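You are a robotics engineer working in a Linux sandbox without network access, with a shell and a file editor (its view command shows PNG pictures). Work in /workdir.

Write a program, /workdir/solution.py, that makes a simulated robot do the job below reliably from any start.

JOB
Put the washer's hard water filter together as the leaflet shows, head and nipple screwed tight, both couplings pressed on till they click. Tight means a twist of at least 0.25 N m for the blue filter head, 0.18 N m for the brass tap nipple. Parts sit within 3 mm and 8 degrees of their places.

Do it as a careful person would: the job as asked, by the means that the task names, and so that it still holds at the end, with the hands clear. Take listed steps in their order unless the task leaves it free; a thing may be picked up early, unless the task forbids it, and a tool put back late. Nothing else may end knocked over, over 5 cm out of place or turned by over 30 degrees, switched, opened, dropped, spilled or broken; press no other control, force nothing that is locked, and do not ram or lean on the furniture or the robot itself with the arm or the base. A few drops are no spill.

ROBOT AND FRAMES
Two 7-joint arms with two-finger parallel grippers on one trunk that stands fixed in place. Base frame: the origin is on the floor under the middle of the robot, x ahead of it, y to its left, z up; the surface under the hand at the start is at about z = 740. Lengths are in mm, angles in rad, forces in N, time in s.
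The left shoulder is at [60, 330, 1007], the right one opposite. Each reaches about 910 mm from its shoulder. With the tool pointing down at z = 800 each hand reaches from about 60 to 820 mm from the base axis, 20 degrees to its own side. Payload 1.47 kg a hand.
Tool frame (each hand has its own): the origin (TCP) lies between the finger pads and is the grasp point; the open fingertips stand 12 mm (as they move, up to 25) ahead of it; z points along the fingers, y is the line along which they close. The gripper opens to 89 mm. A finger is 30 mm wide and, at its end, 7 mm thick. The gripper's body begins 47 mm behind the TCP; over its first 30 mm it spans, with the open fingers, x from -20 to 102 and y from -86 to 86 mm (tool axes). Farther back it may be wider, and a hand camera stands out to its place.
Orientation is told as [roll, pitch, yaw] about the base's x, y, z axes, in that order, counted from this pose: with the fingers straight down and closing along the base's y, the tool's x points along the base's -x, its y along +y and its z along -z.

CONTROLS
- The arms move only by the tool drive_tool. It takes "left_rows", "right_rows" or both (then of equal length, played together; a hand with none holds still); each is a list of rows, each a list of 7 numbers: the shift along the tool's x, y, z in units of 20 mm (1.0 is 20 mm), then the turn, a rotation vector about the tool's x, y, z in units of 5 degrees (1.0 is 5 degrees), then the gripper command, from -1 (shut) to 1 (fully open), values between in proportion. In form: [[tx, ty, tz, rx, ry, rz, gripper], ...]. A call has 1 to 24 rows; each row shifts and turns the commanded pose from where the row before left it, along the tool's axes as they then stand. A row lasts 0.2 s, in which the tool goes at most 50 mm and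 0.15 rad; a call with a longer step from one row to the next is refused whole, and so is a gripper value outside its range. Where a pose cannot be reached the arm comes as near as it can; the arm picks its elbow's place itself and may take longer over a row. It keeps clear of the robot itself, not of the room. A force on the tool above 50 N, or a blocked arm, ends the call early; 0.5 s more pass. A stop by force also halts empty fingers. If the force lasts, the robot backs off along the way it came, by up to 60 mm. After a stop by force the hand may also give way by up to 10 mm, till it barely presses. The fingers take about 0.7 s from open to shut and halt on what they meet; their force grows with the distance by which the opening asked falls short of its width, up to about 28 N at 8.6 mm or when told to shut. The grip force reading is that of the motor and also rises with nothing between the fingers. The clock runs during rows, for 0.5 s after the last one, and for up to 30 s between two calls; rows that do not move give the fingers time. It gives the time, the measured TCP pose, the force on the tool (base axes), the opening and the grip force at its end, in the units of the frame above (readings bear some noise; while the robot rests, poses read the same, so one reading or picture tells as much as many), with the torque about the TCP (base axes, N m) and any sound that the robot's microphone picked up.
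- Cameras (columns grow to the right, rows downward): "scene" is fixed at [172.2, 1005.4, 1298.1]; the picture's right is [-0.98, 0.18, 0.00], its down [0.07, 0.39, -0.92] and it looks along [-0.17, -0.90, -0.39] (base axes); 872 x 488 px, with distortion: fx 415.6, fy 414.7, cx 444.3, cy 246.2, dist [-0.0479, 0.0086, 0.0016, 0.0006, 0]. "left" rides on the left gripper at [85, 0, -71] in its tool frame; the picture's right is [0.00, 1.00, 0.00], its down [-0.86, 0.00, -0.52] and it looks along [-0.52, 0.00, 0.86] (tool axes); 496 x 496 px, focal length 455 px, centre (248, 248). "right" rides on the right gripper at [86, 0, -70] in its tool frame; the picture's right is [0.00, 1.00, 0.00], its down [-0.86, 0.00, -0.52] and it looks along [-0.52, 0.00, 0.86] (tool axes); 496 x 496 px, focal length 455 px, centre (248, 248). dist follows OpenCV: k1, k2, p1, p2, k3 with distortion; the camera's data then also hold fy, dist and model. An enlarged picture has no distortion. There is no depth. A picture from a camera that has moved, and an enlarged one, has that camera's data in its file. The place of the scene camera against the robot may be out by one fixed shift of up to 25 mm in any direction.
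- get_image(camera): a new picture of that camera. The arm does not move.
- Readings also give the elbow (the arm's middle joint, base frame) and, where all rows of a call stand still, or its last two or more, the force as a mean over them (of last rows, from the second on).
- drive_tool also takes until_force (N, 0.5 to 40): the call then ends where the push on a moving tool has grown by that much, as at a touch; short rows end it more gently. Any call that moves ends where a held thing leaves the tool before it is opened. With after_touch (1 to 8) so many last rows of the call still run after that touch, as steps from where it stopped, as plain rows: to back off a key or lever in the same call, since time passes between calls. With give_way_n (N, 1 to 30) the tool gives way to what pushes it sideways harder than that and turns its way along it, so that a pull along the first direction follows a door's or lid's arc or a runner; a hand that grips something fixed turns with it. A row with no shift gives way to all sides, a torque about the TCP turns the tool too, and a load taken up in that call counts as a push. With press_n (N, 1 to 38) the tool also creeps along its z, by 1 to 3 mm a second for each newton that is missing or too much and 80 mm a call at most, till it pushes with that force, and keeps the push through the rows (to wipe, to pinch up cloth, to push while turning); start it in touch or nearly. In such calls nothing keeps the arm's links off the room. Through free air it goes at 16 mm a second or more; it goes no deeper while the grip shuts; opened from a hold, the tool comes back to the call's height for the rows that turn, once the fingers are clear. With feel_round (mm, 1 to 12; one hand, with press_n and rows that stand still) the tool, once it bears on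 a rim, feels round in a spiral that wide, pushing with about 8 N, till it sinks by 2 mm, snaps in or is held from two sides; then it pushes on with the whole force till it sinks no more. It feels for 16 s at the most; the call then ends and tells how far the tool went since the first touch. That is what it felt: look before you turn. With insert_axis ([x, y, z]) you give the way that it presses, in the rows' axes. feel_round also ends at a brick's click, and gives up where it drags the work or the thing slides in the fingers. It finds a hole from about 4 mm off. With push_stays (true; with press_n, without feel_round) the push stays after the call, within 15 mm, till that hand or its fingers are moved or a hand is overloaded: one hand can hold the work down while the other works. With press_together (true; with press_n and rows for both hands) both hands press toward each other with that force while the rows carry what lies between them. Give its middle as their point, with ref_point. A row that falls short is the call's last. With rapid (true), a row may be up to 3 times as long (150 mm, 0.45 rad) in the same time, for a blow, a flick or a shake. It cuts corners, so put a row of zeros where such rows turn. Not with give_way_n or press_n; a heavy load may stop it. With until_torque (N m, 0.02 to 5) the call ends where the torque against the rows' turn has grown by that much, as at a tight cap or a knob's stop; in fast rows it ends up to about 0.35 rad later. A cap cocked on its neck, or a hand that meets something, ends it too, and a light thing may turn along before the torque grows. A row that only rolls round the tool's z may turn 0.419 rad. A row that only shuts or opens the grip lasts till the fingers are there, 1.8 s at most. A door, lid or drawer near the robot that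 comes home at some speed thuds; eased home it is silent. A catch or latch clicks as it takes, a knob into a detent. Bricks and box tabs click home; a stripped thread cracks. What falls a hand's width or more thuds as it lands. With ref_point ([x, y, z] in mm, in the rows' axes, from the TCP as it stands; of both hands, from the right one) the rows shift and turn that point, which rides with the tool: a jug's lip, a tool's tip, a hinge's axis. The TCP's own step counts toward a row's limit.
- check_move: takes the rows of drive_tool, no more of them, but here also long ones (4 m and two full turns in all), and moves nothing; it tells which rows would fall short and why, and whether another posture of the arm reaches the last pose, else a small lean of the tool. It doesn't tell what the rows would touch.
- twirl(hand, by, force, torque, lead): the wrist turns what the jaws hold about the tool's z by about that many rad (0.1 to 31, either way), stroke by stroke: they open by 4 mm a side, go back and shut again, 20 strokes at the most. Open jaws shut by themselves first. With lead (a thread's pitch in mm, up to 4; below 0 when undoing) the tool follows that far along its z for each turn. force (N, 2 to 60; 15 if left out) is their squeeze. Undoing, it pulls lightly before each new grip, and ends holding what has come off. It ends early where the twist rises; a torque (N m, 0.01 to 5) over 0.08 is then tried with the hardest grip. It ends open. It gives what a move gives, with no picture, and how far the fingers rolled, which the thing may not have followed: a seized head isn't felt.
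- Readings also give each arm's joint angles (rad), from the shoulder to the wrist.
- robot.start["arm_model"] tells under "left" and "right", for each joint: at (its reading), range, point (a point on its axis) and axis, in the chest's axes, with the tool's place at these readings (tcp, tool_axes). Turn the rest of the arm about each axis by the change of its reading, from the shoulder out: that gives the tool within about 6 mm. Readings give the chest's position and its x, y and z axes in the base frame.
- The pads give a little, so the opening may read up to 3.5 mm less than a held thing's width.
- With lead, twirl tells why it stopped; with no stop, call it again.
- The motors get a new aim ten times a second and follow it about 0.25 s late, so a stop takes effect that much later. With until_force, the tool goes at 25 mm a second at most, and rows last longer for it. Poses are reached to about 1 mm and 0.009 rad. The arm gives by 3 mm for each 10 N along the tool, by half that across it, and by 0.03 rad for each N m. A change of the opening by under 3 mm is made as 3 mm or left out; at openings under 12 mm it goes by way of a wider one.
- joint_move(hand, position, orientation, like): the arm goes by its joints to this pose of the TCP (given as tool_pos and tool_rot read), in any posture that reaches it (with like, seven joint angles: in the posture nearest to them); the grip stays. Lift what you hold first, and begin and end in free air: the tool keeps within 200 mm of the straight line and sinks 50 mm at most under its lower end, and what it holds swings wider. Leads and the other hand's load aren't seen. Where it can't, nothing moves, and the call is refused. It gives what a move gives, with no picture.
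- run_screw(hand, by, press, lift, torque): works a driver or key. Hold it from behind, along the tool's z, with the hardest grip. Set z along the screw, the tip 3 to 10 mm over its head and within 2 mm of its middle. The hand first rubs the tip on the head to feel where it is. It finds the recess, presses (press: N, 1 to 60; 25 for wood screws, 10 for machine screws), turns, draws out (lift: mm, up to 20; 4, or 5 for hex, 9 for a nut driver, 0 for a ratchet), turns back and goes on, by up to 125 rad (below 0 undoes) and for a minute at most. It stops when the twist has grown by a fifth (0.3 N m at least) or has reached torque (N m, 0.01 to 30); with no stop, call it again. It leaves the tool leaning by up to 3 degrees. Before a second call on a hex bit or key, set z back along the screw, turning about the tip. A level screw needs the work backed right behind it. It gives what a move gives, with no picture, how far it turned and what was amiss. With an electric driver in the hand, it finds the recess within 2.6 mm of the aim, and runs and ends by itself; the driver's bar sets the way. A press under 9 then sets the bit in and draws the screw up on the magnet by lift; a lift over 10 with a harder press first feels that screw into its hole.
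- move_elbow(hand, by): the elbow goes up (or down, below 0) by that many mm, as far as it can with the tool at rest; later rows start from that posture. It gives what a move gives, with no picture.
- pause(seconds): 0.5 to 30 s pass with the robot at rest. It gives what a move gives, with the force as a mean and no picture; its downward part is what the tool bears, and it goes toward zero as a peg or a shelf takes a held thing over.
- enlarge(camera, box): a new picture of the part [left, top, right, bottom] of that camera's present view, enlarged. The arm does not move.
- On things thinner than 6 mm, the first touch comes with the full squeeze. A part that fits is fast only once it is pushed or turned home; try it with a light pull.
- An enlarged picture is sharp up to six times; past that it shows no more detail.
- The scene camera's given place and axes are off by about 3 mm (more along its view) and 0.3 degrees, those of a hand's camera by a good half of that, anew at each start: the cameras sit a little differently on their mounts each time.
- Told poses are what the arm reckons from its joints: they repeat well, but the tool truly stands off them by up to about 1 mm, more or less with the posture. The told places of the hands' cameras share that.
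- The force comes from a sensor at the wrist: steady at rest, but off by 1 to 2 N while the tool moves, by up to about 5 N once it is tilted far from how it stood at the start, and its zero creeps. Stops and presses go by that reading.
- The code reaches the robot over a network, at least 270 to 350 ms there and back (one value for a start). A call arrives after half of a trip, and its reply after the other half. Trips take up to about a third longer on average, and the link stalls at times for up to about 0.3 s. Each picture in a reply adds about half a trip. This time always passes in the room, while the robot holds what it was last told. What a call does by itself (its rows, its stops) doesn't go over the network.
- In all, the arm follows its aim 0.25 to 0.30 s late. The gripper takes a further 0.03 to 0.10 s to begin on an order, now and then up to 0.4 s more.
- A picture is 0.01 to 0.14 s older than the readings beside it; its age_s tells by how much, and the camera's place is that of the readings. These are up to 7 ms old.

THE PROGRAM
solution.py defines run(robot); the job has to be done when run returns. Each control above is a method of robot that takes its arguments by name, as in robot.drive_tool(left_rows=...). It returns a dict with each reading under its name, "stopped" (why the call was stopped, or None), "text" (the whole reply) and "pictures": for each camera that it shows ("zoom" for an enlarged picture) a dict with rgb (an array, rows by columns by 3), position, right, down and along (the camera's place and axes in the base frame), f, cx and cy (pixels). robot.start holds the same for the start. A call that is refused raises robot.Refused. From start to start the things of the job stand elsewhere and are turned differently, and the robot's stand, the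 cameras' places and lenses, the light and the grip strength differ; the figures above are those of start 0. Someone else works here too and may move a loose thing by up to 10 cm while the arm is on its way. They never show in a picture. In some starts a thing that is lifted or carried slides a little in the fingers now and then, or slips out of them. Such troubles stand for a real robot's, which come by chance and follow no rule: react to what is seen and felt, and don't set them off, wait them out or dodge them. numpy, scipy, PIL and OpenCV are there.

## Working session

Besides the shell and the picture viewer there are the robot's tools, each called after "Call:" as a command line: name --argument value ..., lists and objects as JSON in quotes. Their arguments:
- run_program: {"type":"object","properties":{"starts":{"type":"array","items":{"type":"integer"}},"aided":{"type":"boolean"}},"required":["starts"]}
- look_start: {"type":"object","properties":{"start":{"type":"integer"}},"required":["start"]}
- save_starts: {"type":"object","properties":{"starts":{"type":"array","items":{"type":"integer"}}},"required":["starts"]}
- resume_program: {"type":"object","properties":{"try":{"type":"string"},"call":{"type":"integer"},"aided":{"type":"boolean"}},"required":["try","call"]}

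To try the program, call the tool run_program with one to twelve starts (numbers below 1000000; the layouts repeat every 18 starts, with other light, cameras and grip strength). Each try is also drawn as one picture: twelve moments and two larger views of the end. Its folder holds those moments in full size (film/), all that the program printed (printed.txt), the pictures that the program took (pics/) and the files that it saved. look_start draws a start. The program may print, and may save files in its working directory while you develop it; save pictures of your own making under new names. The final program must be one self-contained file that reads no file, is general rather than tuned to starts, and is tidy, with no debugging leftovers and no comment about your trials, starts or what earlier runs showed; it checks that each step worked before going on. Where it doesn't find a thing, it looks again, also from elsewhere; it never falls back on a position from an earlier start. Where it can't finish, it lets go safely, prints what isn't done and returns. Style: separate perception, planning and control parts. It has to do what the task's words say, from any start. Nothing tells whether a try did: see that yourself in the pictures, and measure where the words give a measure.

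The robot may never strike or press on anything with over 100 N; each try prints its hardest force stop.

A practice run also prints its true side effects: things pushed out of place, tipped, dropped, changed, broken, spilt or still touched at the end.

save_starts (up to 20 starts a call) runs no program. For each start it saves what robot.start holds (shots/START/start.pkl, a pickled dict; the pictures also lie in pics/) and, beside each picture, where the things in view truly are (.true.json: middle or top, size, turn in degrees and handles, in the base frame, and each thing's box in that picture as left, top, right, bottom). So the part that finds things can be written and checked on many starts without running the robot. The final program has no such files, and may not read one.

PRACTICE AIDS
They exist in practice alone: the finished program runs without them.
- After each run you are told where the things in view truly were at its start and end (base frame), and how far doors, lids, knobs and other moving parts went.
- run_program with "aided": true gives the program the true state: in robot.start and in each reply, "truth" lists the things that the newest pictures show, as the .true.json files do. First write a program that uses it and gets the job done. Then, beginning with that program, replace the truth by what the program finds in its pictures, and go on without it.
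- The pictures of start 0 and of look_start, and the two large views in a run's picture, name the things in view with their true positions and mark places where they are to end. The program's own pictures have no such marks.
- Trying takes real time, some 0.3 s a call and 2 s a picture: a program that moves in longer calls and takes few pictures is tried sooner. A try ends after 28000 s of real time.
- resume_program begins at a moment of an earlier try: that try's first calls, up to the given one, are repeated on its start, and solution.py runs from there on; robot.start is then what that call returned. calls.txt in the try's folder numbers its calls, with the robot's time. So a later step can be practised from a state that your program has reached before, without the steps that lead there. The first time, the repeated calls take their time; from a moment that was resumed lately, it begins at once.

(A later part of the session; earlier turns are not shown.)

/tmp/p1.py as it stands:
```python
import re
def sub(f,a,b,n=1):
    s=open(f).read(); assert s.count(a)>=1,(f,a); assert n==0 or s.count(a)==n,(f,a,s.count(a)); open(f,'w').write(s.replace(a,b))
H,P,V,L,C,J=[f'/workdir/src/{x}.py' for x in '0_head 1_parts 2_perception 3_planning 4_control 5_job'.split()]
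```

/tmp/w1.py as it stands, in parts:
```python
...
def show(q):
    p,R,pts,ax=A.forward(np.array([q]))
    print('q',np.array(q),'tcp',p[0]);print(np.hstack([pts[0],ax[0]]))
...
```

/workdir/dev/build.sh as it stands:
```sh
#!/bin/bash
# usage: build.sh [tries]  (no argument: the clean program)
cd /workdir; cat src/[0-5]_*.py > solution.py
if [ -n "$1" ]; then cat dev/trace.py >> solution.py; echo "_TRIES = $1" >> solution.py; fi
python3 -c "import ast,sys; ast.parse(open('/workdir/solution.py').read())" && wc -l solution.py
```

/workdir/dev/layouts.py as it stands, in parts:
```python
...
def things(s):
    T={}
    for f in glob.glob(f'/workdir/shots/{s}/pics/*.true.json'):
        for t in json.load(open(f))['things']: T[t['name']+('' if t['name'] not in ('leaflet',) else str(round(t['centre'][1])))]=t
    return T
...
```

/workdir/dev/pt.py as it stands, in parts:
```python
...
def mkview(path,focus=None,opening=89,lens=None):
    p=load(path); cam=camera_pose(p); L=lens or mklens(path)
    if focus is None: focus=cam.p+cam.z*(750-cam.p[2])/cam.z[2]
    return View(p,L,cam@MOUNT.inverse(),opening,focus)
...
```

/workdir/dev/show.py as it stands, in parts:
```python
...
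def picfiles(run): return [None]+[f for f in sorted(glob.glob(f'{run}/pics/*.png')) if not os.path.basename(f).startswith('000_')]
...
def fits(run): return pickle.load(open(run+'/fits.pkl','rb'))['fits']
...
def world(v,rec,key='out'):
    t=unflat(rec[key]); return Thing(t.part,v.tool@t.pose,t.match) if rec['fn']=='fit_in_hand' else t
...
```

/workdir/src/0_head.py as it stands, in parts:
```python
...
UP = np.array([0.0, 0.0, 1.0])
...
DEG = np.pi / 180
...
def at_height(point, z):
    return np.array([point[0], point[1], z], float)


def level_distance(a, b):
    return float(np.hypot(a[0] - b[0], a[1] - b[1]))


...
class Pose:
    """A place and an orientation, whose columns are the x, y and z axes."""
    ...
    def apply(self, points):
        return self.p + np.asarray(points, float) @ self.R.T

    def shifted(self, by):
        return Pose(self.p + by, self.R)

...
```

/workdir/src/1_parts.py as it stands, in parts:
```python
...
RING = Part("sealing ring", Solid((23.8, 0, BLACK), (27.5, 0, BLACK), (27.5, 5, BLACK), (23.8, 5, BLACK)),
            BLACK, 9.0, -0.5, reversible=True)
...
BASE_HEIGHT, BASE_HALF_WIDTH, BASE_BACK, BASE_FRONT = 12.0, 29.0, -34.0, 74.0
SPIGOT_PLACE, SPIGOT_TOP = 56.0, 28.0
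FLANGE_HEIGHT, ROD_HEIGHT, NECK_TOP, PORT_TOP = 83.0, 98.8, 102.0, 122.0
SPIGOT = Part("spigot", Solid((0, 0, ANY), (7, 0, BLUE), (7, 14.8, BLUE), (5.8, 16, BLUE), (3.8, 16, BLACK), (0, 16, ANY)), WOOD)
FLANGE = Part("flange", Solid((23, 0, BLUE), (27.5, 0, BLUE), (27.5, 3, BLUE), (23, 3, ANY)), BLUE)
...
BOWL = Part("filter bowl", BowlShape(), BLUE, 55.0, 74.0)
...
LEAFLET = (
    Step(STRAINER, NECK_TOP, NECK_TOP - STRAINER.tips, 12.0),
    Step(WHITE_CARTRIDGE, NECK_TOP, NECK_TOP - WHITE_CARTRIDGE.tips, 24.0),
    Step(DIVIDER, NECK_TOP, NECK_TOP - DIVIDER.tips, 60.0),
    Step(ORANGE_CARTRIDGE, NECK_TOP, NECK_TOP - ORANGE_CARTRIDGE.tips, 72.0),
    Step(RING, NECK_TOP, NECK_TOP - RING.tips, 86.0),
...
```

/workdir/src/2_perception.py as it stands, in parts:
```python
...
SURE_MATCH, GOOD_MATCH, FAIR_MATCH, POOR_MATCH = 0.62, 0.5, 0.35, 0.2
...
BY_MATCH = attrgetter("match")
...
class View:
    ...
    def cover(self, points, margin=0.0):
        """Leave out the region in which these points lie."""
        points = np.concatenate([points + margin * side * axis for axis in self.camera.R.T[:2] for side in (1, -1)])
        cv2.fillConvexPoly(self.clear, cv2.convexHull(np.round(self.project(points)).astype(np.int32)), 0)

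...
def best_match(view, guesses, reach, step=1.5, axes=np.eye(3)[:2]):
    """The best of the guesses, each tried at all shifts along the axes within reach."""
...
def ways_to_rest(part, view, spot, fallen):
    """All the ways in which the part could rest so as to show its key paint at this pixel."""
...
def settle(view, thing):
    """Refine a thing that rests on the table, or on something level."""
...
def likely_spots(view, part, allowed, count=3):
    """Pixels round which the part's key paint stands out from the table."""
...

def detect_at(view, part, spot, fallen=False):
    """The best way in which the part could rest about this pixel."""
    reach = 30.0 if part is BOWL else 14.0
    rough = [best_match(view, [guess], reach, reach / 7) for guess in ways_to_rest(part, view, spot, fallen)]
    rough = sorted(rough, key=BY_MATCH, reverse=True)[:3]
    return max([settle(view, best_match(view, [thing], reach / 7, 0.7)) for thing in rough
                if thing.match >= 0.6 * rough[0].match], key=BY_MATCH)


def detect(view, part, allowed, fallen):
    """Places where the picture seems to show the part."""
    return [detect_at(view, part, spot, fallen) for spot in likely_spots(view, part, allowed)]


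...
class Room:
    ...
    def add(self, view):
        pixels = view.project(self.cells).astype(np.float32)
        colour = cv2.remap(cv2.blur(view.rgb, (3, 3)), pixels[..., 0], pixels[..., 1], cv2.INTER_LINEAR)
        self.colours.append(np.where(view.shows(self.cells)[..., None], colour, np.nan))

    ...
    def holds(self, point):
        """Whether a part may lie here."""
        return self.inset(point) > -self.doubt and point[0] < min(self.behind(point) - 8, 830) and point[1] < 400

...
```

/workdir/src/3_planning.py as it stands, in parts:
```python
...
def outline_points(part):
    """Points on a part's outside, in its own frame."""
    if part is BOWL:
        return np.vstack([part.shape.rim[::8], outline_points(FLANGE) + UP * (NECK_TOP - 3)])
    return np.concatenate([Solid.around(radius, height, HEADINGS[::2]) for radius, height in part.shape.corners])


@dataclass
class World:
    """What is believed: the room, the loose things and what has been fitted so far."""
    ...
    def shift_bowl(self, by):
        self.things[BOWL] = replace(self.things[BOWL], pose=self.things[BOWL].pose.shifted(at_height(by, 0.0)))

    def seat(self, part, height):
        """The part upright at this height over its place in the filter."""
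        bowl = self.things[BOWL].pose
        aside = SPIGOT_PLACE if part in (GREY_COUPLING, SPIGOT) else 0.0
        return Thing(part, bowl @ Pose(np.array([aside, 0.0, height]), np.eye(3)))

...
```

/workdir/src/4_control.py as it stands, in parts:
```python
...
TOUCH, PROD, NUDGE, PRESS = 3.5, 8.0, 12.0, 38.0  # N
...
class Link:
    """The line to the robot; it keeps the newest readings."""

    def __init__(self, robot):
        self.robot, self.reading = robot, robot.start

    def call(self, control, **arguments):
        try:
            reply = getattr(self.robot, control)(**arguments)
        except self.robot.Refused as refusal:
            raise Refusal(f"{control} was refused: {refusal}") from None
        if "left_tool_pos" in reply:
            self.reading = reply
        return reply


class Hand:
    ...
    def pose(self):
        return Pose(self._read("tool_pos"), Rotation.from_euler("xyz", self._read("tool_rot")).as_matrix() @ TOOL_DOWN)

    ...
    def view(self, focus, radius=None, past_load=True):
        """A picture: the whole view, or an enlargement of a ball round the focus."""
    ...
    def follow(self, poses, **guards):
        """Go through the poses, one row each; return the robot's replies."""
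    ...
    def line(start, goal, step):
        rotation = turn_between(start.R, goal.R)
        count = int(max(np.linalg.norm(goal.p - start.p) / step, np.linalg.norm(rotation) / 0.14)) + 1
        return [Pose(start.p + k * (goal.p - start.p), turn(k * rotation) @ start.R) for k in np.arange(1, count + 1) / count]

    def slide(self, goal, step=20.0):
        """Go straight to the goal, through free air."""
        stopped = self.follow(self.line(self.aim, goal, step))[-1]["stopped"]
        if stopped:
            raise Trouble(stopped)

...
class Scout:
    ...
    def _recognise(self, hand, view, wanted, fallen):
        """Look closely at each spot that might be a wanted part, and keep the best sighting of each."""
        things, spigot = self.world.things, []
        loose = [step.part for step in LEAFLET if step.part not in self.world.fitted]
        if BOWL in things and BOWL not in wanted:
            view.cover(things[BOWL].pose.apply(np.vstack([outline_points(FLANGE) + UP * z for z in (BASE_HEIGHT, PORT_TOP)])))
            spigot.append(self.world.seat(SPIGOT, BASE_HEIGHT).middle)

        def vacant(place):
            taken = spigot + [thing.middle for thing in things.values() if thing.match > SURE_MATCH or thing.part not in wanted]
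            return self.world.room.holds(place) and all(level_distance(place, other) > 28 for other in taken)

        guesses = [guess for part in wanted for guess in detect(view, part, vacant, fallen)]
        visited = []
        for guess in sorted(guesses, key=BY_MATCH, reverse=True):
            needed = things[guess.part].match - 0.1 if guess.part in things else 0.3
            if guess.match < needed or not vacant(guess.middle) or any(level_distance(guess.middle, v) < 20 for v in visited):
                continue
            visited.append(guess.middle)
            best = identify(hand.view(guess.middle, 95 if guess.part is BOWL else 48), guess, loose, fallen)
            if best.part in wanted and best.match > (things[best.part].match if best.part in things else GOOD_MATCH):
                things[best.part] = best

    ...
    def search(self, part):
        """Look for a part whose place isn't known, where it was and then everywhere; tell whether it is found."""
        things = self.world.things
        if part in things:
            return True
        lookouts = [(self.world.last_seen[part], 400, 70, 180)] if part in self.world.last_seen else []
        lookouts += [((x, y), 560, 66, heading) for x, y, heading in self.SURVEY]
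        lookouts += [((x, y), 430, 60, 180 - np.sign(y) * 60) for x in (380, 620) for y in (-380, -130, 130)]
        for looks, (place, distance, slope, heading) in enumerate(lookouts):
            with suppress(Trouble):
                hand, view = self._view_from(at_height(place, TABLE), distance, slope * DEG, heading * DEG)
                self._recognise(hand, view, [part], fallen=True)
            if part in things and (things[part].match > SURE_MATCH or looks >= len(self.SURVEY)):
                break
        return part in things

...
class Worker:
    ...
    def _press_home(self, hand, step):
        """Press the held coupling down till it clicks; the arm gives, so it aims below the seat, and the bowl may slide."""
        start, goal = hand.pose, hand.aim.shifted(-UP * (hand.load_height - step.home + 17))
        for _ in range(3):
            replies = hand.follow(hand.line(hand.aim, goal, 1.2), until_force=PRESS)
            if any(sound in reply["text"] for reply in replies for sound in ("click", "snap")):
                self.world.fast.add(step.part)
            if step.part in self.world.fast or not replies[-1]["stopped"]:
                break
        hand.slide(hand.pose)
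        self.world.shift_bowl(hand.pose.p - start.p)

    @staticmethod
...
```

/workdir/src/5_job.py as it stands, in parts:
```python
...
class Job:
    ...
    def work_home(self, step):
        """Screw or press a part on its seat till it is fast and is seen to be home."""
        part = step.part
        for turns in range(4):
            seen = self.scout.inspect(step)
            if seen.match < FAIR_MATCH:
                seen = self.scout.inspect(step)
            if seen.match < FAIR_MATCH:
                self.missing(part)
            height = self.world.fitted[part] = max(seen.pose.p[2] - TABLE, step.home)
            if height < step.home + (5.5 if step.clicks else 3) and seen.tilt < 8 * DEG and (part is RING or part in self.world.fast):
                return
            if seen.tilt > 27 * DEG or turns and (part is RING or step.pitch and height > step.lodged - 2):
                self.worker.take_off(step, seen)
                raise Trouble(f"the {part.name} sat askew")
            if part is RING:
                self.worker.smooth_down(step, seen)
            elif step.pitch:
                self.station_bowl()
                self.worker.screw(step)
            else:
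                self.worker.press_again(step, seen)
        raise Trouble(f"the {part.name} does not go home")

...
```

View /tmp/a.png

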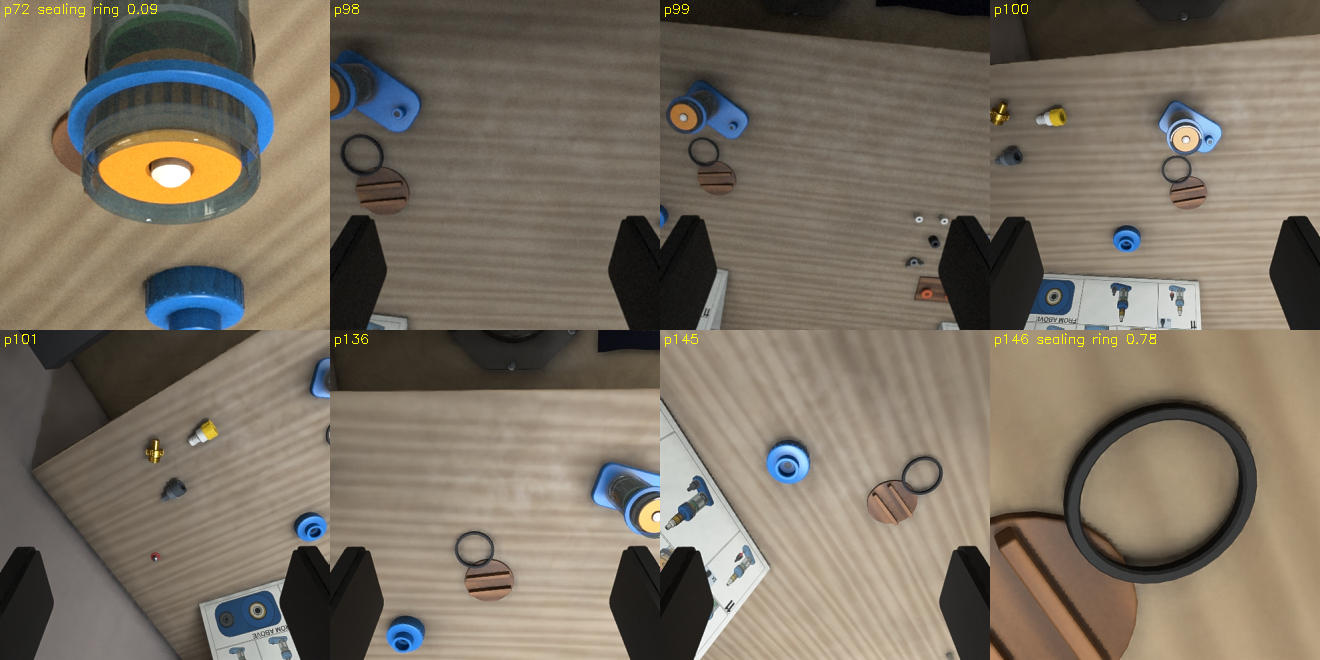

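```bash
cd /workdir; cat > /tmp/e4.py <<'E'
exec(open('/tmp/p1.py').read())
sub(V,'''def detect_at(view, part, spot, fallen=False):
    """The best way in which the part could rest about this pixel."""
    reach = 30.0 if part is BOWL else 14.0
    rough = [best_match(view, [guess], reach, reach / 7) for guess in ways_to_rest(part, view, spot, fallen)]
    rough = sorted(rough, key=BY_MATCH, reverse=True)[:3]
    return max([settle(view, best_match(view, [thing], reach / 7, 0.7)) for thing in rough''','''def detect_at(view, part, spot, fallen=False, reach=14.0):
    """The best way in which the part could rest within reach of this pixel."""
    step = 4.3 if part is BOWL else 2.0
    rough = [best_match(view, [guess], reach, step) for guess in ways_to_rest(part, view, spot, fallen)]
    rough = sorted(rough, key=BY_MATCH, reverse=True)[:3]
    return max([settle(view, best_match(view, [thing], step, 0.7)) for thing in rough''')
sub(V,'''    """Places where the picture seems to show the part."""
    return [detect_at(view, part, spot, fallen) for spot in likely_spots(view, part, allowed)]''','''    """Places where the picture seems to show the part. The thin ring may lie beside a darker thing."""
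    reach = {BOWL: 30.0, RING: 60.0}.get(part, 14.0)
    return [detect_at(view, part, spot, fallen, reach) for spot in likely_spots(view, part, allowed)]''')
sub(C,'''        things, spigot = self.world.things, []
        loose = [step.part for step in LEAFLET if step.part not in self.world.fitted]
        if BOWL in things and BOWL not in wanted:
            view.cover(things[BOWL].pose.apply(np.vstack([outline_points(FLANGE) + UP * z for z in (BASE_HEIGHT, PORT_TOP)])))
            spigot.append(self.world.seat(SPIGOT, BASE_HEIGHT).middle)

        def vacant(place):
            taken = spigot + [thing.middle for thing in things.values() if thing.match > SURE_MATCH or thing.part not in wanted]
            return self.world.room.holds(place) and all(level_distance(place, other) > 28 for other in taken)
''','''        things = self.world.things
        loose = [step.part for step in LEAFLET if step.part not in self.world.fitted]
        for thing in things.values():
            for piece in () if thing.part in wanted else convex_pieces(thing.part):
                view.cover(thing.pose.apply(piece))

        def vacant(place):
            taken = [thing.middle for thing in things.values() if thing.match > SURE_MATCH or thing.part not in wanted]
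            return self.world.room.holds(place) and all(level_distance(place, other) > 22 for other in taken)
''')
sub(L,'''@dataclass
class World:''','''def convex_pieces(part):
    """Sets of points whose hulls together hide the part."""
    if part is not BOWL:
        return [outline_points(part)]
    spigot = outline_points(SPIGOT) + [SPIGOT_PLACE, 0.0, BASE_HEIGHT]
    return [spigot] + [np.vstack([loop, loop + UP * top]) for loop, top in ((part.shape.rim, BASE_HEIGHT), (outline_points(FLANGE), PORT_TOP))]


@dataclass
class World:''')
# listening
sub(C,'''    """The line to the robot; it keeps the newest readings."""

    def __init__(self, robot):
        self.robot, self.reading = robot, robot.start
''','''    """The line to the robot; it keeps the newest readings and counts the clicks that are heard."""

    def __init__(self, robot):
        self.robot, self.reading, self.clicks = robot, robot.start, 0
''')
sub(C,'''            self.reading = reply
        return reply''','''            self.reading = reply
        self.clicks += any(sound in reply["text"] for sound in ("click", "snap"))
        return reply''')
sub(C,'''        """Press the held coupling down till it clicks; the arm gives, so it aims below the seat, and the bowl may slide."""
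        start, goal = hand.pose, hand.aim.shifted(-UP * (hand.load_height - step.home + 17))
        for _ in range(3):
            replies = hand.follow(hand.line(hand.aim, goal, 1.2), until_force=PRESS)
            if any(sound in reply["text"] for reply in replies for sound in ("click", "snap")):
                self.world.fast.add(step.part)
            if step.part in self.world.fast or not replies[-1]["stopped"]:
                break
        hand.slide(hand.pose)
        self.world.shift_bowl(hand.pose.p - start.p)
''','''        """Press the held coupling down and ease off, till it clicks.

        The arm gives, so it aims below the seat; the bowl may slide a little under the push.
        """
        start, clicks = hand.pose, hand.link.clicks
        depth = hand.aim.p[2] - (hand.load_height - step.home + 17)
        for _ in range(3):
            hand.follow(hand.line(hand.aim, Pose(at_height(hand.aim.p, depth), hand.aim.R), 1.2), until_force=PRESS)
            hand.slide(hand.pose)
            if hand.link.clicks > clicks:
                self.world.fast.add(step.part)
                break
        self.world.shift_bowl(hand.pose.p - start.p)
''')
sub(J,'''            if height < step.home + (5.5 if step.clicks else 3) and seen.tilt < 8 * DEG and (part is RING or part in self.world.fast):
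                return
''','''            fast = part is RING or part in self.world.fast or step.clicks and turns > 1
            if fast and height < step.home + (5.5 if step.clicks else 3) and seen.tilt < 8 * DEG:
                return
''')
sub(J,'''        """Screw or press a part on its seat till it is fast and is seen to be home."""''','''        """Screw or press a part on its seat till it is fast and is seen to be home.

        A coupling whose click went unheard counts as fast once further presses no longer move it.
        """''')
E
python3 /tmp/e4.py; cat > /tmp/q6.py <<'E'
__name__='x'; exec(open('/workdir/dev/show.py').read())
run='/workdir/runs/050_start270'; F=picfiles(run); fs=fits(run)
for p in list(range(98,109))+list(range(136,146)):
    side='left' if 'left' in F[p] else 'right'
    if 'zoom' in F[p]: continue
    v=mkview(F[p]); t0=time.time()
    d=detect(v,RING,lambda p:250<p[0]<760 and -520<p[1]<300,True)
    print(p,f'{time.time()-t0:.1f}s',[(np.round(t.middle).tolist(),round(t.match,2)) for t in d])
E
python3 /tmp/q6.py; grep -h -o "heard: [a-z ]*" runs/0[345]*/log.txt | sort | uniq -c; grep -h "heard: \(snap\|click\)" runs/0[345]*/log.txt | grep -v "f38" | cut -c1-140 | head
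```

```text
98 1.0s [([413.0, -121.0, 743.0], 0.43), ([492.0, -88.0, 742.0], 0.8), ([287.0, 150.0, 756.0], 0.0)]
99 1.0s [([426.0, -111.0, 755.0], 0.62), ([491.0, -87.0, 742.0], 0.82), ([229.0, 69.0, 756.0], 0.25)]
100 1.0s [([425.0, -73.0, 756.0], 0.5), ([219.0, -38.0, 756.0], 0.22), ([445.0, -386.0, 742.0], 0.27)]
101 0.9s [([256.0, -135.0, 756.0], 0.0), ([402.0, -65.0, 742.0], 0.31), ([213.0, -223.0, 742.0], 0.21)]
102 0.8s [([445.0, -391.0, 742.0], 0.2), ([363.0, -257.0, 742.0], 0.0), ([489.0, -91.0, 742.0], 0.79)]
103 0.9s [([195.0, -515.0, 743.0], 0.2), ([196.0, -296.0, 756.0], 0.16), ([443.0, -387.0, 742.0], 0.28)]
104 0.9s [([440.0, -395.0, 742.0], 0.33), ([404.0, -63.0, 743.0], 0.42), ([256.0, -275.0, 742.0], 0.27)]
105 1.1s [([427.0, -150.0, 742.0], 0.38), ([256.0, -7.0, 755.0], 0.28), ([493.0, -90.0, 742.0], 0.78)]
106 0.9s [([347.0, -391.0, 755.0], 0.23), ([370.0, -456.0, 742.0], 0.0), ([631.0, -206.0, 742.0], 0.3)]
107 1.3s [([393.0, -76.0, 756.0], 0.32), ([489.0, -92.0, 743.0], 0.83), ([629.0, -206.0, 755.0], 0.33)]
108 1.0s [([511.0, -96.0, 742.0], 0.0), ([434.0, -35.0, 743.0], 0.23), ([632.0, -189.0, 742.0], 0.2)]
136 1.1s [([431.0, 140.0, 756.0], 0.41), ([201.0, -31.0, 743.0], 0.25), ([489.0, -91.0, 742.0], 0.82)]
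137 0.9s [([491.0, -87.0, 742.0], 0.82), ([425.0, 101.0, 756.0], 0.53), ([300.0, -165.0, 756.0], 0.0)]
138 1.5s [([429.0, 143.0, 743.0], 0.44), ([214.0, -98.0, 743.0], 0.21), ([446.0, -385.0, 742.0], 0.26)]
139 1.1s [([258.0, -131.0, 756.0], 0.0), ([307.0, -573.0, 742.0], 0.22), ([448.0, -390.0, 742.0], 0.26)]
140 0.9s [([445.0, -392.0, 742.0], 0.2), ([362.0, -305.0, 756.0], 0.22), ([489.0, -91.0, 743.0], 0.78)]
141 0.9s [([195.0, -496.0, 743.0], 0.2), ([199.0, -291.0, 755.0], 0.17), ([443.0, -387.0, 742.0], 0.26)]
142 0.8s [([440.0, -395.0, 742.0], 0.33), ([404.0, 127.0, 742.0], 0.42), ([256.0, -276.0, 755.0], 0.28)]
143 1.6s [([437.0, 44.0, 755.0], 0.4), ([256.0, -6.0, 755.0], 0.25), ([493.0, -90.0, 742.0], 0.75)]
144 1.0s [([347.0, -391.0, 755.0], 0.23), ([371.0, -458.0, 756.0], 0.0), ([631.0, -207.0, 743.0], 0.3)]
145 1.2s [([489.0, -92.0, 743.0], 0.81), ([629.0, -206.0, 755.0], 0.33), ([739.0, -333.0, 755.0], 0.26)]
    128 heard: snap
     12 heard: snap 
     25 heard: thud
      3 heard: thud 
 440 1004.3     R rows2 g11 [459.7, 136.0, 801.7] h76 l11 F [0.0, 0.4, -2.4] T [0.03, -0.06, 0.0] o 22.3 heard: snap
```

```bash
cd /workdir; export OMP_NUM_THREADS=1 OPENBLAS_NUM_THREADS=1; python3 dev/fake.py "[0,5]" 3 | cut -c1-100; dev/build.sh 12; cp -r src bak/src_051
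```

```text
0 OK  15s jm91 st[520.  60.]75 bowl:r0/5 stee:l0/0 whit:r0/4 gree:l6/6 oran:r0/1 seal:l0/0 head:r0/0
5 OK  13s jm85 st[520.  20.]75 bowl:r0/7 stee:l0/0 whit:l0/2 gree:l0/1 oran:l0/0 seal:r10/8 head:r0/
2434 solution.py
```

Call:
run_program --starts '[272,273,274,275,276,277,278,279,280,281,282,283]' --aided true

```text
start 272: the program ran to its end; ended at 981 s after 417 calls; force stops 0; side effects: none; picture: runs/051_start272/film.png
truly, at the start (base frame, mm): clear filter bowl middle [487.0, -245.0, 791.0], turned -97.0 degrees; steel strainer middle [621.0, -31.0, 746.0], turned 12.0 degrees; white pleated cartridge middle [395.0, 6.0, 758.0], turned 134.0 degrees; green divider middle [518.0, 36.0, 746.0], turned 99.0 degrees; orange descaler cartridge middle [634.0, 185.0, 753.0], turned 106.0 degrees; black sealing ring middle [610.0, 77.0, 755.0], turned -82.0 degrees; red screen washer middle [549.0, -69.0, 747.0], turned -42.0 degrees; blue filter head middle [678.0, -250.0, 755.0], turned -15.0 degrees; brass tap nipple middle [679.0, -73.0, 754.0], turned 85.0 degrees; yellow hose coupling middle [501.0, -346.0, 752.0], turned 24.0 degrees; grey hose coupling middle [394.0, -89.0, 752.0], turned 152.0 degrees; wooden ring rest middle [610.0, 77.0, 746.0], turned -82.0 degrees; white guide roller middle [640.0, 420.0, 748.0], turned -90.0 degrees
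truly, at the end (base frame, mm): clear filter bowl middle [444.0, 137.0, 791.0], turned 74.0 degrees; steel strainer middle [439.0, 118.0, 758.0], turned 19.0 degrees; white pleated cartridge middle [439.0, 118.0, 782.0], turned 132.0 degrees; green divider middle [439.0, 117.0, 806.0], turned 105.0 degrees; orange descaler cartridge middle [439.0, 118.0, 825.0], turned 102.0 degrees; black sealing ring middle [438.0, 117.0, 828.0], turned 57.0 degrees; red screen washer middle [439.0, 118.0, 857.0], turned -53.0 degrees; blue filter head middle [439.0, 118.0, 846.0], turned -25.0 degrees; brass tap nipple middle [439.0, 118.0, 872.0], turned -133.0 degrees; grey hose coupling middle [454.0, 171.0, 775.0], turned 151.0 degrees
Trying again: the sealing ring sat askew.
The filter is put together.

start 273: the program ran to its end; ended at 496 s after 266 calls; force stops 0; side effects: none; picture: runs/051_start273/film.png
truly, at the start (base frame, mm): clear filter bowl middle [427.0, -189.0, 791.0], turned 178.0 degrees; steel strainer middle [597.0, -159.0, 746.0], turned -6.0 degrees; white pleated cartridge middle [421.0, 139.0, 758.0], turned 92.0 degrees; green divider middle [458.0, 62.0, 746.0], turned -132.0 degrees; orange descaler cartridge middle [541.0, 236.0, 753.0], turned -10.0 degrees; black sealing ring middle [571.0, 31.0, 755.0], turned -74.0 degrees; red screen washer middle [475.0, -271.0, 747.0], turned -19.0 degrees; blue filter head middle [404.0, -81.0, 755.0], turned -97.0 degrees; brass tap nipple middle [616.0, -211.0, 754.0], turned 177.0 degrees; yellow hose coupling middle [438.0, -383.0, 752.0], turned 170.0 degrees; grey hose coupling middle [586.0, -359.0, 752.0], turned -152.0 degrees; wooden ring rest middle [571.0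, 31.0, 746.0], turned -74.0 degrees
truly, at the end (base frame, mm): clear filter bowl middle [412.0, -185.0, 791.0], turned 55.0 degrees; steel strainer middle [400.0, -201.0, 758.0], turned 2.0 degrees; white pleated cartridge middle [400.0, -201.0, 782.0], turned 88.0 degrees; green divider middle [401.0, -201.0, 806.0], turned -139.0 degrees; orange descaler cartridge middle [745.0, -135.0, 759.0], turned 21.0 degrees; black sealing ring middle [571.0, 31.0, 755.0], turned -74.0 degrees; red screen washer middle [475.0, -271.0, 747.0], turned -19.0 degrees; blue filter head middle [404.0, -81.0, 755.0], turned -97.0 degrees; brass tap nipple middle [616.0, -211.0, 754.0], turned 177.0 degrees; yellow hose coupling middle [438.0, -383.0, 752.0], turned 170.0 degrees; grey hose coupling middle [586.0, -359.0, 752.0], turned -152.0 degrees
Trying again: the filter bowl is not where it was.
Trying again: the orange cartridge has slipped.
Trying again: no way to handle the orange cartridge.
Trying again: no way to handle the orange cartridge.
Trying again: no way to handle the orange cartridge.
Trying again: no way to handle the orange cartridge.
Trying again: no way to handle the orange cartridge.
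Trying again: no way to handle the orange cartridge.
Trying again: no way to handle the orange cartridge.
Trying again: no way to handle the orange cartridge.
Trying again: no way to handle the orange cartridge.
Trying again: no way to handle the orange cartridge.
Trying again: no way to handle the orange cartridge.
Giving up: too many tries.
Not fitted: orange cartridge, sealing ring, filter head, screen washer, tap nipple, yellow coupling, grey coupling.

start 274: the program ran to its end; ended at 952 s after 392 calls; force stops 0; side effects: none; picture: runs/051_start274/film.png
truly, at the start (base frame, mm): clear filter bowl middle [603.0, -294.0, 791.0], turned -89.0 degrees; steel strainer middle [609.0, -168.0, 746.0], turned 10.0 degrees; white pleated cartridge middle [487.0, -291.0, 758.0], turned -59.0 degrees; green divider middle [670.0, -219.0, 746.0], turned -1.0 degrees; orange descaler cartridge middle [504.0, -207.0, 753.0], turned 176.0 degrees; black sealing ring middle [652.0, -2.0, 755.0], turned -69.0 degrees; red screen washer middle [693.0, -492.0, 747.0], turned 164.0 degrees; blue filter head middle [510.0, -437.0, 755.0], turned 42.0 degrees; brass tap nipple middle [755.0, -292.0, 754.0], turned -52.0 degrees; yellow hose coupling middle [476.0, -42.0, 752.0], turned 95.0 degrees; grey hose coupling middle [517.0, -141.0, 752.0], turned -164.0 degrees; wooden ring rest middle [652.0, -2.0, 746.0], turned -69.0 degrees
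truly, at the end (base frame, mm): clear filter bowl middle [540.0, 78.0, 791.0], turned 78.0 degrees; steel strainer middle [536.0, 58.0, 758.0], turned 7.0 degrees; white pleated cartridge middle [536.0, 59.0, 782.0], turned -60.0 degrees; green divider middle [536.0, 59.0, 806.0], turned 1.0 degrees; orange descaler cartridge middle [536.0, 59.0, 825.0], turned -179.0 degrees; black sealing ring middle [536.0, 59.0, 828.0], turned -72.0 degrees; blue filter head middle [536.0, 59.0, 846.0], turned 35.0 degrees; brass tap nipple middle [536.0, 59.0, 872.0], turned -49.0 degrees; yellow hose coupling middle [536.0, 59.0, 898.0], turned 82.0 degrees; grey hose coupling middle [548.0, 113.0, 775.0], turned -104.0 degrees
The filter is put together.

start 275: the program ran to its end; ended at 965 s after 424 calls; force stops 0; side effects: none; picture: runs/051_start275/film.png
truly, at the start (base frame, mm): clear filter bowl middle [700.0, -211.0, 791.0], turned -115.0 degrees; steel strainer middle [650.0, 156.0, 746.0], turned -124.0 degrees; white pleated cartridge middle [703.0, 90.0, 758.0], turned 7.0 degrees; green divider middle [539.0, -118.0, 746.0], turned -80.0 degrees; orange descaler cartridge middle [646.0, 245.0, 753.0], turned -144.0 degrees; black sealing ring middle [754.0, -6.0, 755.0], turned -72.0 degrees; red screen washer middle [563.0, -385.0, 747.0], turned 87.0 degrees; blue filter head middle [615.0, -41.0, 755.0], turned 134.0 degrees; brass tap nipple middle [500.0, -218.0, 754.0], turned 157.0 degrees; yellow hose coupling middle [605.0, -133.0, 752.0], turned -81.0 degrees; grey hose coupling middle [603.0, -428.0, 752.0], turned -145.0 degrees
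truly, at the end (base frame, mm): clear filter bowl middle [525.0, 35.0, 791.0], turned 73.0 degrees; steel strainer middle [520.0, 16.0, 758.0], turned -146.0 degrees; white pleated cartridge middle [520.0, 16.0, 782.0], turned -7.0 degrees; green divider middle [519.0, 16.0, 806.0], turned -87.0 degrees; orange descaler cartridge middle [519.0, 16.0, 825.0], turned -145.0 degrees; black sealing ring middle [520.0, 15.0, 828.0], turned -73.0 degrees; blue filter head middle [520.0, 16.0, 846.0], turned 119.0 degrees; brass tap nipple middle [520.0, 16.0, 872.0], turned 104.0 degrees; yellow hose coupling middle [520.0, 16.0, 898.0], turned 104.0 degrees; grey hose coupling middle [536.0, 69.0, 775.0], turned -167.0 degrees
The filter is put together.

start 276: the program ran to its end; ended at 946 s after 421 calls; force stops 0; side effects: none; picture: runs/051_start276/film.png
truly, at the start (base frame, mm): clear filter bowl middle [630.0, -109.0, 791.0], turned -92.0 degrees; steel strainer middle [452.0, -100.0, 746.0], turned 119.0 degrees; white pleated cartridge middle [676.0, -233.0, 758.0], turned -46.0 degrees; green divider middle [581.0, 12.0, 746.0], turned -169.0 degrees; orange descaler cartridge middle [466.0, -175.0, 753.0], turned -162.0 degrees; black sealing ring middle [700.0, 13.0, 755.0], turned -91.0 degrees; red screen washer middle [508.0, -76.0, 747.0], turned -164.0 degrees; blue filter head middle [661.0, -382.0, 755.0], turned -74.0 degrees; brass tap nipple middle [543.0, -197.0, 754.0], turned -12.0 degrees; yellow hose coupling middle [708.0, -163.0, 752.0], turned 178.0 degrees; grey hose coupling middle [454.0, -358.0, 752.0], turned 86.0 degrees; wooden ring rest middle [700.0, 13.0, 746.0], turned -91.0 degrees
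truly, at the end (base frame, mm): clear filter bowl middle [484.0, 83.0, 791.0], turned 75.0 degrees; steel strainer middle [479.0, 63.0, 758.0], turned 118.0 degrees; white pleated cartridge middle [479.0, 63.0, 782.0], turned -44.0 degrees; green divider middle [479.0, 64.0, 806.0], turned -173.0 degrees; orange descaler cartridge middle [479.0, 63.0, 825.0], turned -131.0 degrees; black sealing ring middle [480.0, 63.0, 828.0], turned -95.0 degrees; red screen washer middle [480.0, 63.0, 857.0], turned -166.0 degrees; blue filter head middle [479.0, 63.0, 846.0], turned -85.0 degrees; brass tap nipple middle [479.0, 63.0, 872.0], turned -76.0 degrees; yellow hose coupling middle [479.0, 63.0, 898.0], turned 79.0 degrees; grey hose coupling middle [494.0, 117.0, 775.0], turned 162.0 degrees
Trying again: stopped in row 3 (right hand): the held thing left the tool; the commanded pose is now the measured one.
The filter is put together.

start 277: the program ran to its end; ended at 982 s after 432 calls; force stops 0; side effects: none; picture: runs/051_start277/film.png
truly, at the start (base frame, mm): clear filter bowl middle [551.0, -101.0, 791.0], turned 41.0 degrees; steel strainer middle [428.0, -184.0, 746.0], turned 60.0 degrees; white pleated cartridge middle [589.0, 191.0, 758.0], turned -177.0 degrees; green divider middle [382.0, 59.0, 746.0], turned -66.0 degrees; orange descaler cartridge middle [669.0, -173.0, 753.0], turned 135.0 degrees; black sealing ring middle [717.0, 7.0, 755.0], turned -120.0 degrees; red screen washer middle [373.0, -126.0, 747.0], turned 120.0 degrees; blue filter head middle [537.0, 30.0, 755.0], turned 124.0 degrees; brass tap nipple middle [748.0, -89.0, 754.0], turned 107.0 degrees; yellow hose coupling middle [558.0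, -245.0, 752.0], turned 148.0 degrees; grey hose coupling middle [549.0, -403.0, 752.0], turned 104.0 degrees
truly, at the end (base frame, mm): clear filter bowl middle [444.0, -36.0, 791.0], turned 74.0 degrees; steel strainer middle [438.0, -56.0, 758.0], turned 58.0 degrees; white pleated cartridge middle [438.0, -56.0, 782.0], turned -49.0 degrees; green divider middle [438.0, -56.0, 806.0], turned -79.0 degrees; orange descaler cartridge middle [439.0, -56.0, 825.0], turned 135.0 degrees; black sealing ring middle [438.0, -55.0, 828.0], turned -114.0 degrees; blue filter head middle [439.0, -55.0, 846.0], turned 111.0 degrees; brass tap nipple middle [439.0, -55.0, 872.0], turned 37.0 degrees; yellow hose coupling middle [439.0, -55.0, 898.0], turned 73.0 degrees; grey hose coupling middle [454.0, -1.0, 775.0], turned 150.0 degrees
Trying again: the white cartridge has slipped.
Trying again: the orange cartridge has slipped.
The filter is put together.

start 278: the program ran to its end; ended at 957 s after 402 calls; force stops 0; side effects: none; picture: runs/051_start278/film.png
truly, at the start (base frame, mm): clear filter bowl middle [521.0, -107.0, 791.0], turned -37.0 degrees; steel strainer middle [558.0, 8.0, 746.0], turned 129.0 degrees; white pleated cartridge middle [495.0, 92.0, 758.0], turned 153.0 degrees; green divider middle [734.0, -261.0, 746.0], turned -144.0 degrees; orange descaler cartridge middle [668.0, -148.0, 753.0], turned 153.0 degrees; black sealing ring middle [622.0, 102.0, 755.0], turned -98.0 degrees; red screen washer middle [744.0, -356.0, 747.0], turned -15.0 degrees; blue filter head middle [631.0, -274.0, 755.0], turned 87.0 degrees; brass tap nipple middle [756.0, -174.0, 754.0], turned -119.0 degrees; yellow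 hose coupling middle [738.0, -93.0, 752.0], turned 1.0 degrees; grey hose coupling middle [506.0, -295.0, 752.0], turned -115.0 degrees; wooden ring rest middle [622.0, 102.0, 746.0], turned -98.0 degrees
truly, at the end (base frame, mm): clear filter bowl middle [506.0, -104.0, 791.0], turned 75.0 degrees; steel strainer middle [500.0, -123.0, 758.0], turned 142.0 degrees; white pleated cartridge middle [501.0, -123.0, 782.0], turned 155.0 degrees; green divider middle [500.0, -123.0, 806.0], turned -140.0 degrees; orange descaler cartridge middle [500.0, -123.0, 825.0], turned 150.0 degrees; black sealing ring middle [501.0, -123.0, 828.0], turned -130.0 degrees; blue filter head middle [501.0, -123.0, 846.0], turned 78.0 degrees; brass tap nipple middle [501.0, -123.0, 872.0], turned 71.0 degrees; yellow hose coupling middle [501.0, -123.0, 898.0], turned 104.0 degrees; grey hose coupling middle [515.0, -69.0, 775.0], turned -180.0 degrees
Trying again: the filter bowl is not where it was.
The filter is put together.

start 279: the program ran to its end; ended at 890 s after 386 calls; force stops 0; side effects: none; picture: runs/051_start279/film.png
truly, at the start (base frame, mm): clear filter bowl middle [473.0, -362.0, 791.0], turned 57.0 degrees; steel strainer middle [448.0, 104.0, 746.0], turned 106.0 degrees; white pleated cartridge middle [400.0, -25.0, 758.0], turned 108.0 degrees; green divider middle [521.0, -232.0, 746.0], turned -121.0 degrees; orange descaler cartridge middle [585.0, 201.0, 753.0], turned -41.0 degrees; black sealing ring middle [607.0, 67.0, 755.0], turned -74.0 degrees; red screen washer middle [454.0, 16.0, 747.0], turned -67.0 degrees; blue filter head middle [615.0, -146.0, 755.0], turned 11.0 degrees; brass tap nipple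 middle [543.0, -75.0, 754.0], turned 125.0 degrees; yellow hose coupling middle [407.0, -156.0, 752.0], turned 172.0 degrees; grey hose coupling middle [527.0, -170.0, 752.0], turned -109.0 degrees; wooden ring rest middle [607.0, 67.0, 746.0], turned -74.0 degrees; leaflet middle [792.0, 27.0, 873.0], turned -90.0 degrees; white guide roller middle [590.0, 420.0, 748.0], turned -90.0 degrees
truly, at the end (base frame, mm): clear filter bowl middle [390.0, 197.0, 791.0], turned 75.0 degrees; steel strainer middle [385.0, 178.0, 758.0], turned 99.0 degrees; white pleated cartridge middle [385.0, 178.0, 782.0], turned 110.0 degrees; green divider middle [385.0, 178.0, 806.0], turned -107.0 degrees; orange descaler cartridge middle [385.0, 178.0, 825.0], turned -39.0 degrees; black sealing ring middle [385.0, 178.0, 828.0], turned -74.0 degrees; red screen washer middle [384.0, 178.0, 857.0], turned -69.0 degrees; blue filter head middle [385.0, 178.0, 846.0], turned -2.0 degrees; brass tap nipple middle [384.0, 178.0, 872.0], turned 81.0 degrees; yellow hose coupling middle [385.0, 178.0, 898.0], turned 109.0 degrees; grey hose coupling middle [399.0, 232.0, 775.0], turned 118.0 degrees
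The filter is put together.

start 280: the program ran to its end; ended at 954 s after 415 calls; force stops 0; side effects: none; picture: runs/051_start280/film.png
truly, at the start (base frame, mm): clear filter bowl middle [637.0, 179.0, 791.0], turned 166.0 degrees; steel strainer middle [435.0, 157.0, 746.0], turned -30.0 degrees; white pleated cartridge middle [535.0, -108.0, 758.0], turned 129.0 degrees; green divider middle [412.0, -24.0, 746.0], turned 111.0 degrees; orange descaler cartridge middle [494.0, -12.0, 753.0], turned 57.0 degrees; black sealing ring middle [635.0, -16.0, 755.0], turned -104.0 degrees; red screen washer middle [463.0, 73.0, 747.0], turned -126.0 degrees; blue filter head middle [623.0, -174.0, 755.0], turned -144.0 degrees; brass tap nipple middle [459.0, -262.0, 754.0], turned 17.0 degrees; yellow hose coupling middle [588.0, -357.0, 752.0], turned -156.0 degrees; grey hose coupling middle [575.0, -436.0, 752.0], turned -104.0 degrees
truly, at the end (base frame, mm): clear filter bowl middle [433.0, -147.0, 791.0], turned 56.0 degrees; steel strainer middle [423.0, -163.0, 758.0], turned -34.0 degrees; white pleated cartridge middle [422.0, -163.0, 782.0], turned 129.0 degrees; green divider middle [422.0, -163.0, 806.0], turned 101.0 degrees; orange descaler cartridge middle [422.0, -163.0, 825.0], turned 57.0 degrees; black sealing ring middle [422.0, -164.0, 828.0], turned -107.0 degrees; red screen washer middle [423.0, -163.0, 857.0], turned -132.0 degrees; blue filter head middle [422.0, -163.0, 846.0], turned -161.0 degrees; brass tap nipple middle [422.0, -163.0, 872.0], turned 71.0 degrees; yellow hose coupling middle [422.0, -163.0, 898.0], turned 104.0 degrees; grey hose coupling middle [453.0, -117.0, 775.0], turned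 132.0 degrees
The filter is put together.

start 281: the program ran to its end; ended at 985 s after 420 calls; force stops 0; side effects: none; picture: runs/051_start281/film.png
truly, at the start (base frame, mm): clear filter bowl middle [349.0, -226.0, 791.0], turned 73.0 degrees; steel strainer middle [267.0, -239.0, 746.0], turned -102.0 degrees; white pleated cartridge middle [553.0, -189.0, 758.0], turned 146.0 degrees; green divider middle [369.0, -92.0, 746.0], turned -137.0 degrees; orange descaler cartridge middle [469.0, -84.0, 753.0], turned -88.0 degrees; black sealing ring middle [569.0, -9.0, 755.0], turned -90.0 degrees; red screen washer middle [353.0, -395.0, 747.0], turned -34.0 degrees; blue filter head middle [555.0, -413.0, 755.0], turned -121.0 degrees; brass tap nipple middle [412.0, -336.0, 754.0], turned 72.0 degrees; yellow hose coupling middle [436.0, -194.0, 752.0], turned 163.0 degrees; grey hose coupling middle [282.0, -346.0, 752.0], turned 144.0 degrees; wooden ring rest middle [569.0, -9.0, 746.0], turned -90.0 degrees; leaflet middle [755.0, -161.0, 873.0], turned -90.0 degrees
truly, at the end (base frame, mm): clear filter bowl middle [447.0, 51.0, 791.0], turned 74.0 degrees; steel strainer middle [442.0, 32.0, 758.0], turned -56.0 degrees; white pleated cartridge middle [441.0, 33.0, 782.0], turned 150.0 degrees; green divider middle [441.0, 33.0, 806.0], turned -139.0 degrees; orange descaler cartridge middle [441.0, 33.0, 825.0], turned -89.0 degrees; black sealing ring middle [442.0, 31.0, 828.0], turned -90.0 degrees; blue filter head middle [441.0, 32.0, 846.0], turned -135.0 degrees; brass tap nipple middle [441.0, 32.0, 872.0], turned 45.0 degrees; yellow hose coupling middle [441.0, 32.0, 898.0], turned -45.0 degrees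; grey hose coupling middle [456.0, 86.0, 775.0], turned 88.0 degrees; white guide roller middle [540.0, 470.0, 748.0], turned -90.0 degrees; white guide roller middle [540.0, 420.0, 748.0], turned -90.0 degrees
Trying again: the fingers met something on their way to the filter bowl.
Trying again: the filter bowl is not where it was.
The filter is put together.

start 282: the program ran to its end; ended at 923 s after 404 calls; force stops 0; side effects: none; picture: runs/051_start282/film.png
truly, at the start (base frame, mm): clear filter bowl middle [508.0, -300.0, 791.0], turned 99.0 degrees; steel strainer middle [556.0, 55.0, 746.0], turned -25.0 degrees; white pleated cartridge middle [455.0, 23.0, 758.0], turned 173.0 degrees; green divider middle [439.0, -47.0, 746.0], turned -24.0 degrees; orange descaler cartridge middle [659.0, -246.0, 753.0], turned 178.0 degrees; black sealing ring middle [558.0, -86.0, 755.0], turned -94.0 degrees; red screen washer middle [376.0, -409.0, 747.0], turned -71.0 degrees; blue filter head middle [488.0, -448.0, 755.0], turned -47.0 degrees; brass tap nipple middle [609.0, -510.0, 754.0], turned 134.0 degrees; yellow hose coupling middle [519.0, -174.0, 752.0], turned 111.0 degrees; grey hose coupling middle [433.0, -114.0, 752.0], turned -65.0 degrees; wooden ring rest middle [558.0, -86.0, 746.0], turned -94.0 degrees; leaflet middle [810.0, -171.0, 873.0], turned -90.0 degrees
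truly, at the end (base frame, mm): clear filter bowl middle [448.0, 162.0, 791.0], turned 74.0 degrees; steel strainer middle [442.0, 143.0, 758.0], turned -19.0 degrees; white pleated cartridge middle [442.0, 143.0, 782.0], turned 168.0 degrees; green divider middle [442.0, 143.0, 806.0], turned -20.0 degrees; orange descaler cartridge middle [442.0, 143.0, 825.0], turned 180.0 degrees; black sealing ring middle [443.0, 143.0, 828.0], turned -80.0 degrees; blue filter head middle [443.0, 143.0, 846.0], turned -62.0 degrees; brass tap nipple middle [443.0, 143.0, 872.0], turned 78.0 degrees; yellow hose coupling middle [443.0, 143.0, 898.0], turned -76.0 degrees; grey hose coupling middle [458.0, 197.0, 775.0], turned -58.0 degrees
Trying again: the fingers missed the orange cartridge.
Trying again: the orange cartridge is not where it was.
The filter is put together.

start 283: the program ran to its end; ended at 978 s after 426 calls; force stops 0; side effects: none; picture: runs/051_start283/film.png
truly, at the start (base frame, mm): clear filter bowl middle [562.0, -154.0, 791.0], turned 52.0 degrees; steel strainer middle [626.0, 74.0, 746.0], turned 143.0 degrees; white pleated cartridge middle [524.0, 90.0, 758.0], turned -138.0 degrees; green divider middle [354.0, 16.0, 746.0], turned 86.0 degrees; orange descaler cartridge middle [349.0, -229.0, 753.0], turned 37.0 degrees; black sealing ring middle [554.0, -28.0, 755.0], turned -115.0 degrees; red screen washer middle [564.0, -266.0, 747.0], turned 65.0 degrees; blue filter head middle [396.0, -52.0, 755.0], turned -176.0 degrees; brass tap nipple middle [480.0, -402.0, 754.0], turned 15.0 degrees; yellow hose coupling middle [685.0, -410.0, 752.0], turned 24.0 degrees; grey hose coupling middle [580.0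, -359.0, 752.0], turned -119.0 degrees; wooden ring rest middle [554.0, -28.0, 746.0], turned -115.0 degrees; leaflet middle [797.0, -148.0, 873.0], turned -87.0 degrees
truly, at the end (base frame, mm): clear filter bowl middle [406.0, 137.0, 791.0], turned 74.0 degrees; steel strainer middle [401.0, 117.0, 758.0], turned 152.0 degrees; white pleated cartridge middle [401.0, 117.0, 782.0], turned -133.0 degrees; green divider middle [401.0, 117.0, 806.0], turned 92.0 degrees; orange descaler cartridge middle [401.0, 117.0, 825.0], turned 33.0 degrees; black sealing ring middle [401.0, 117.0, 828.0], turned -109.0 degrees; blue filter head middle [401.0, 117.0, 846.0], turned 174.0 degrees; brass tap nipple middle [401.0, 117.0, 872.0], turned 79.0 degrees; yellow hose coupling middle [401.0, 117.0, 898.0], turned -31.0 degrees; grey hose coupling middle [417.0, 171.0, 775.0], turned -76.0 degrees
The filter is put together.
```

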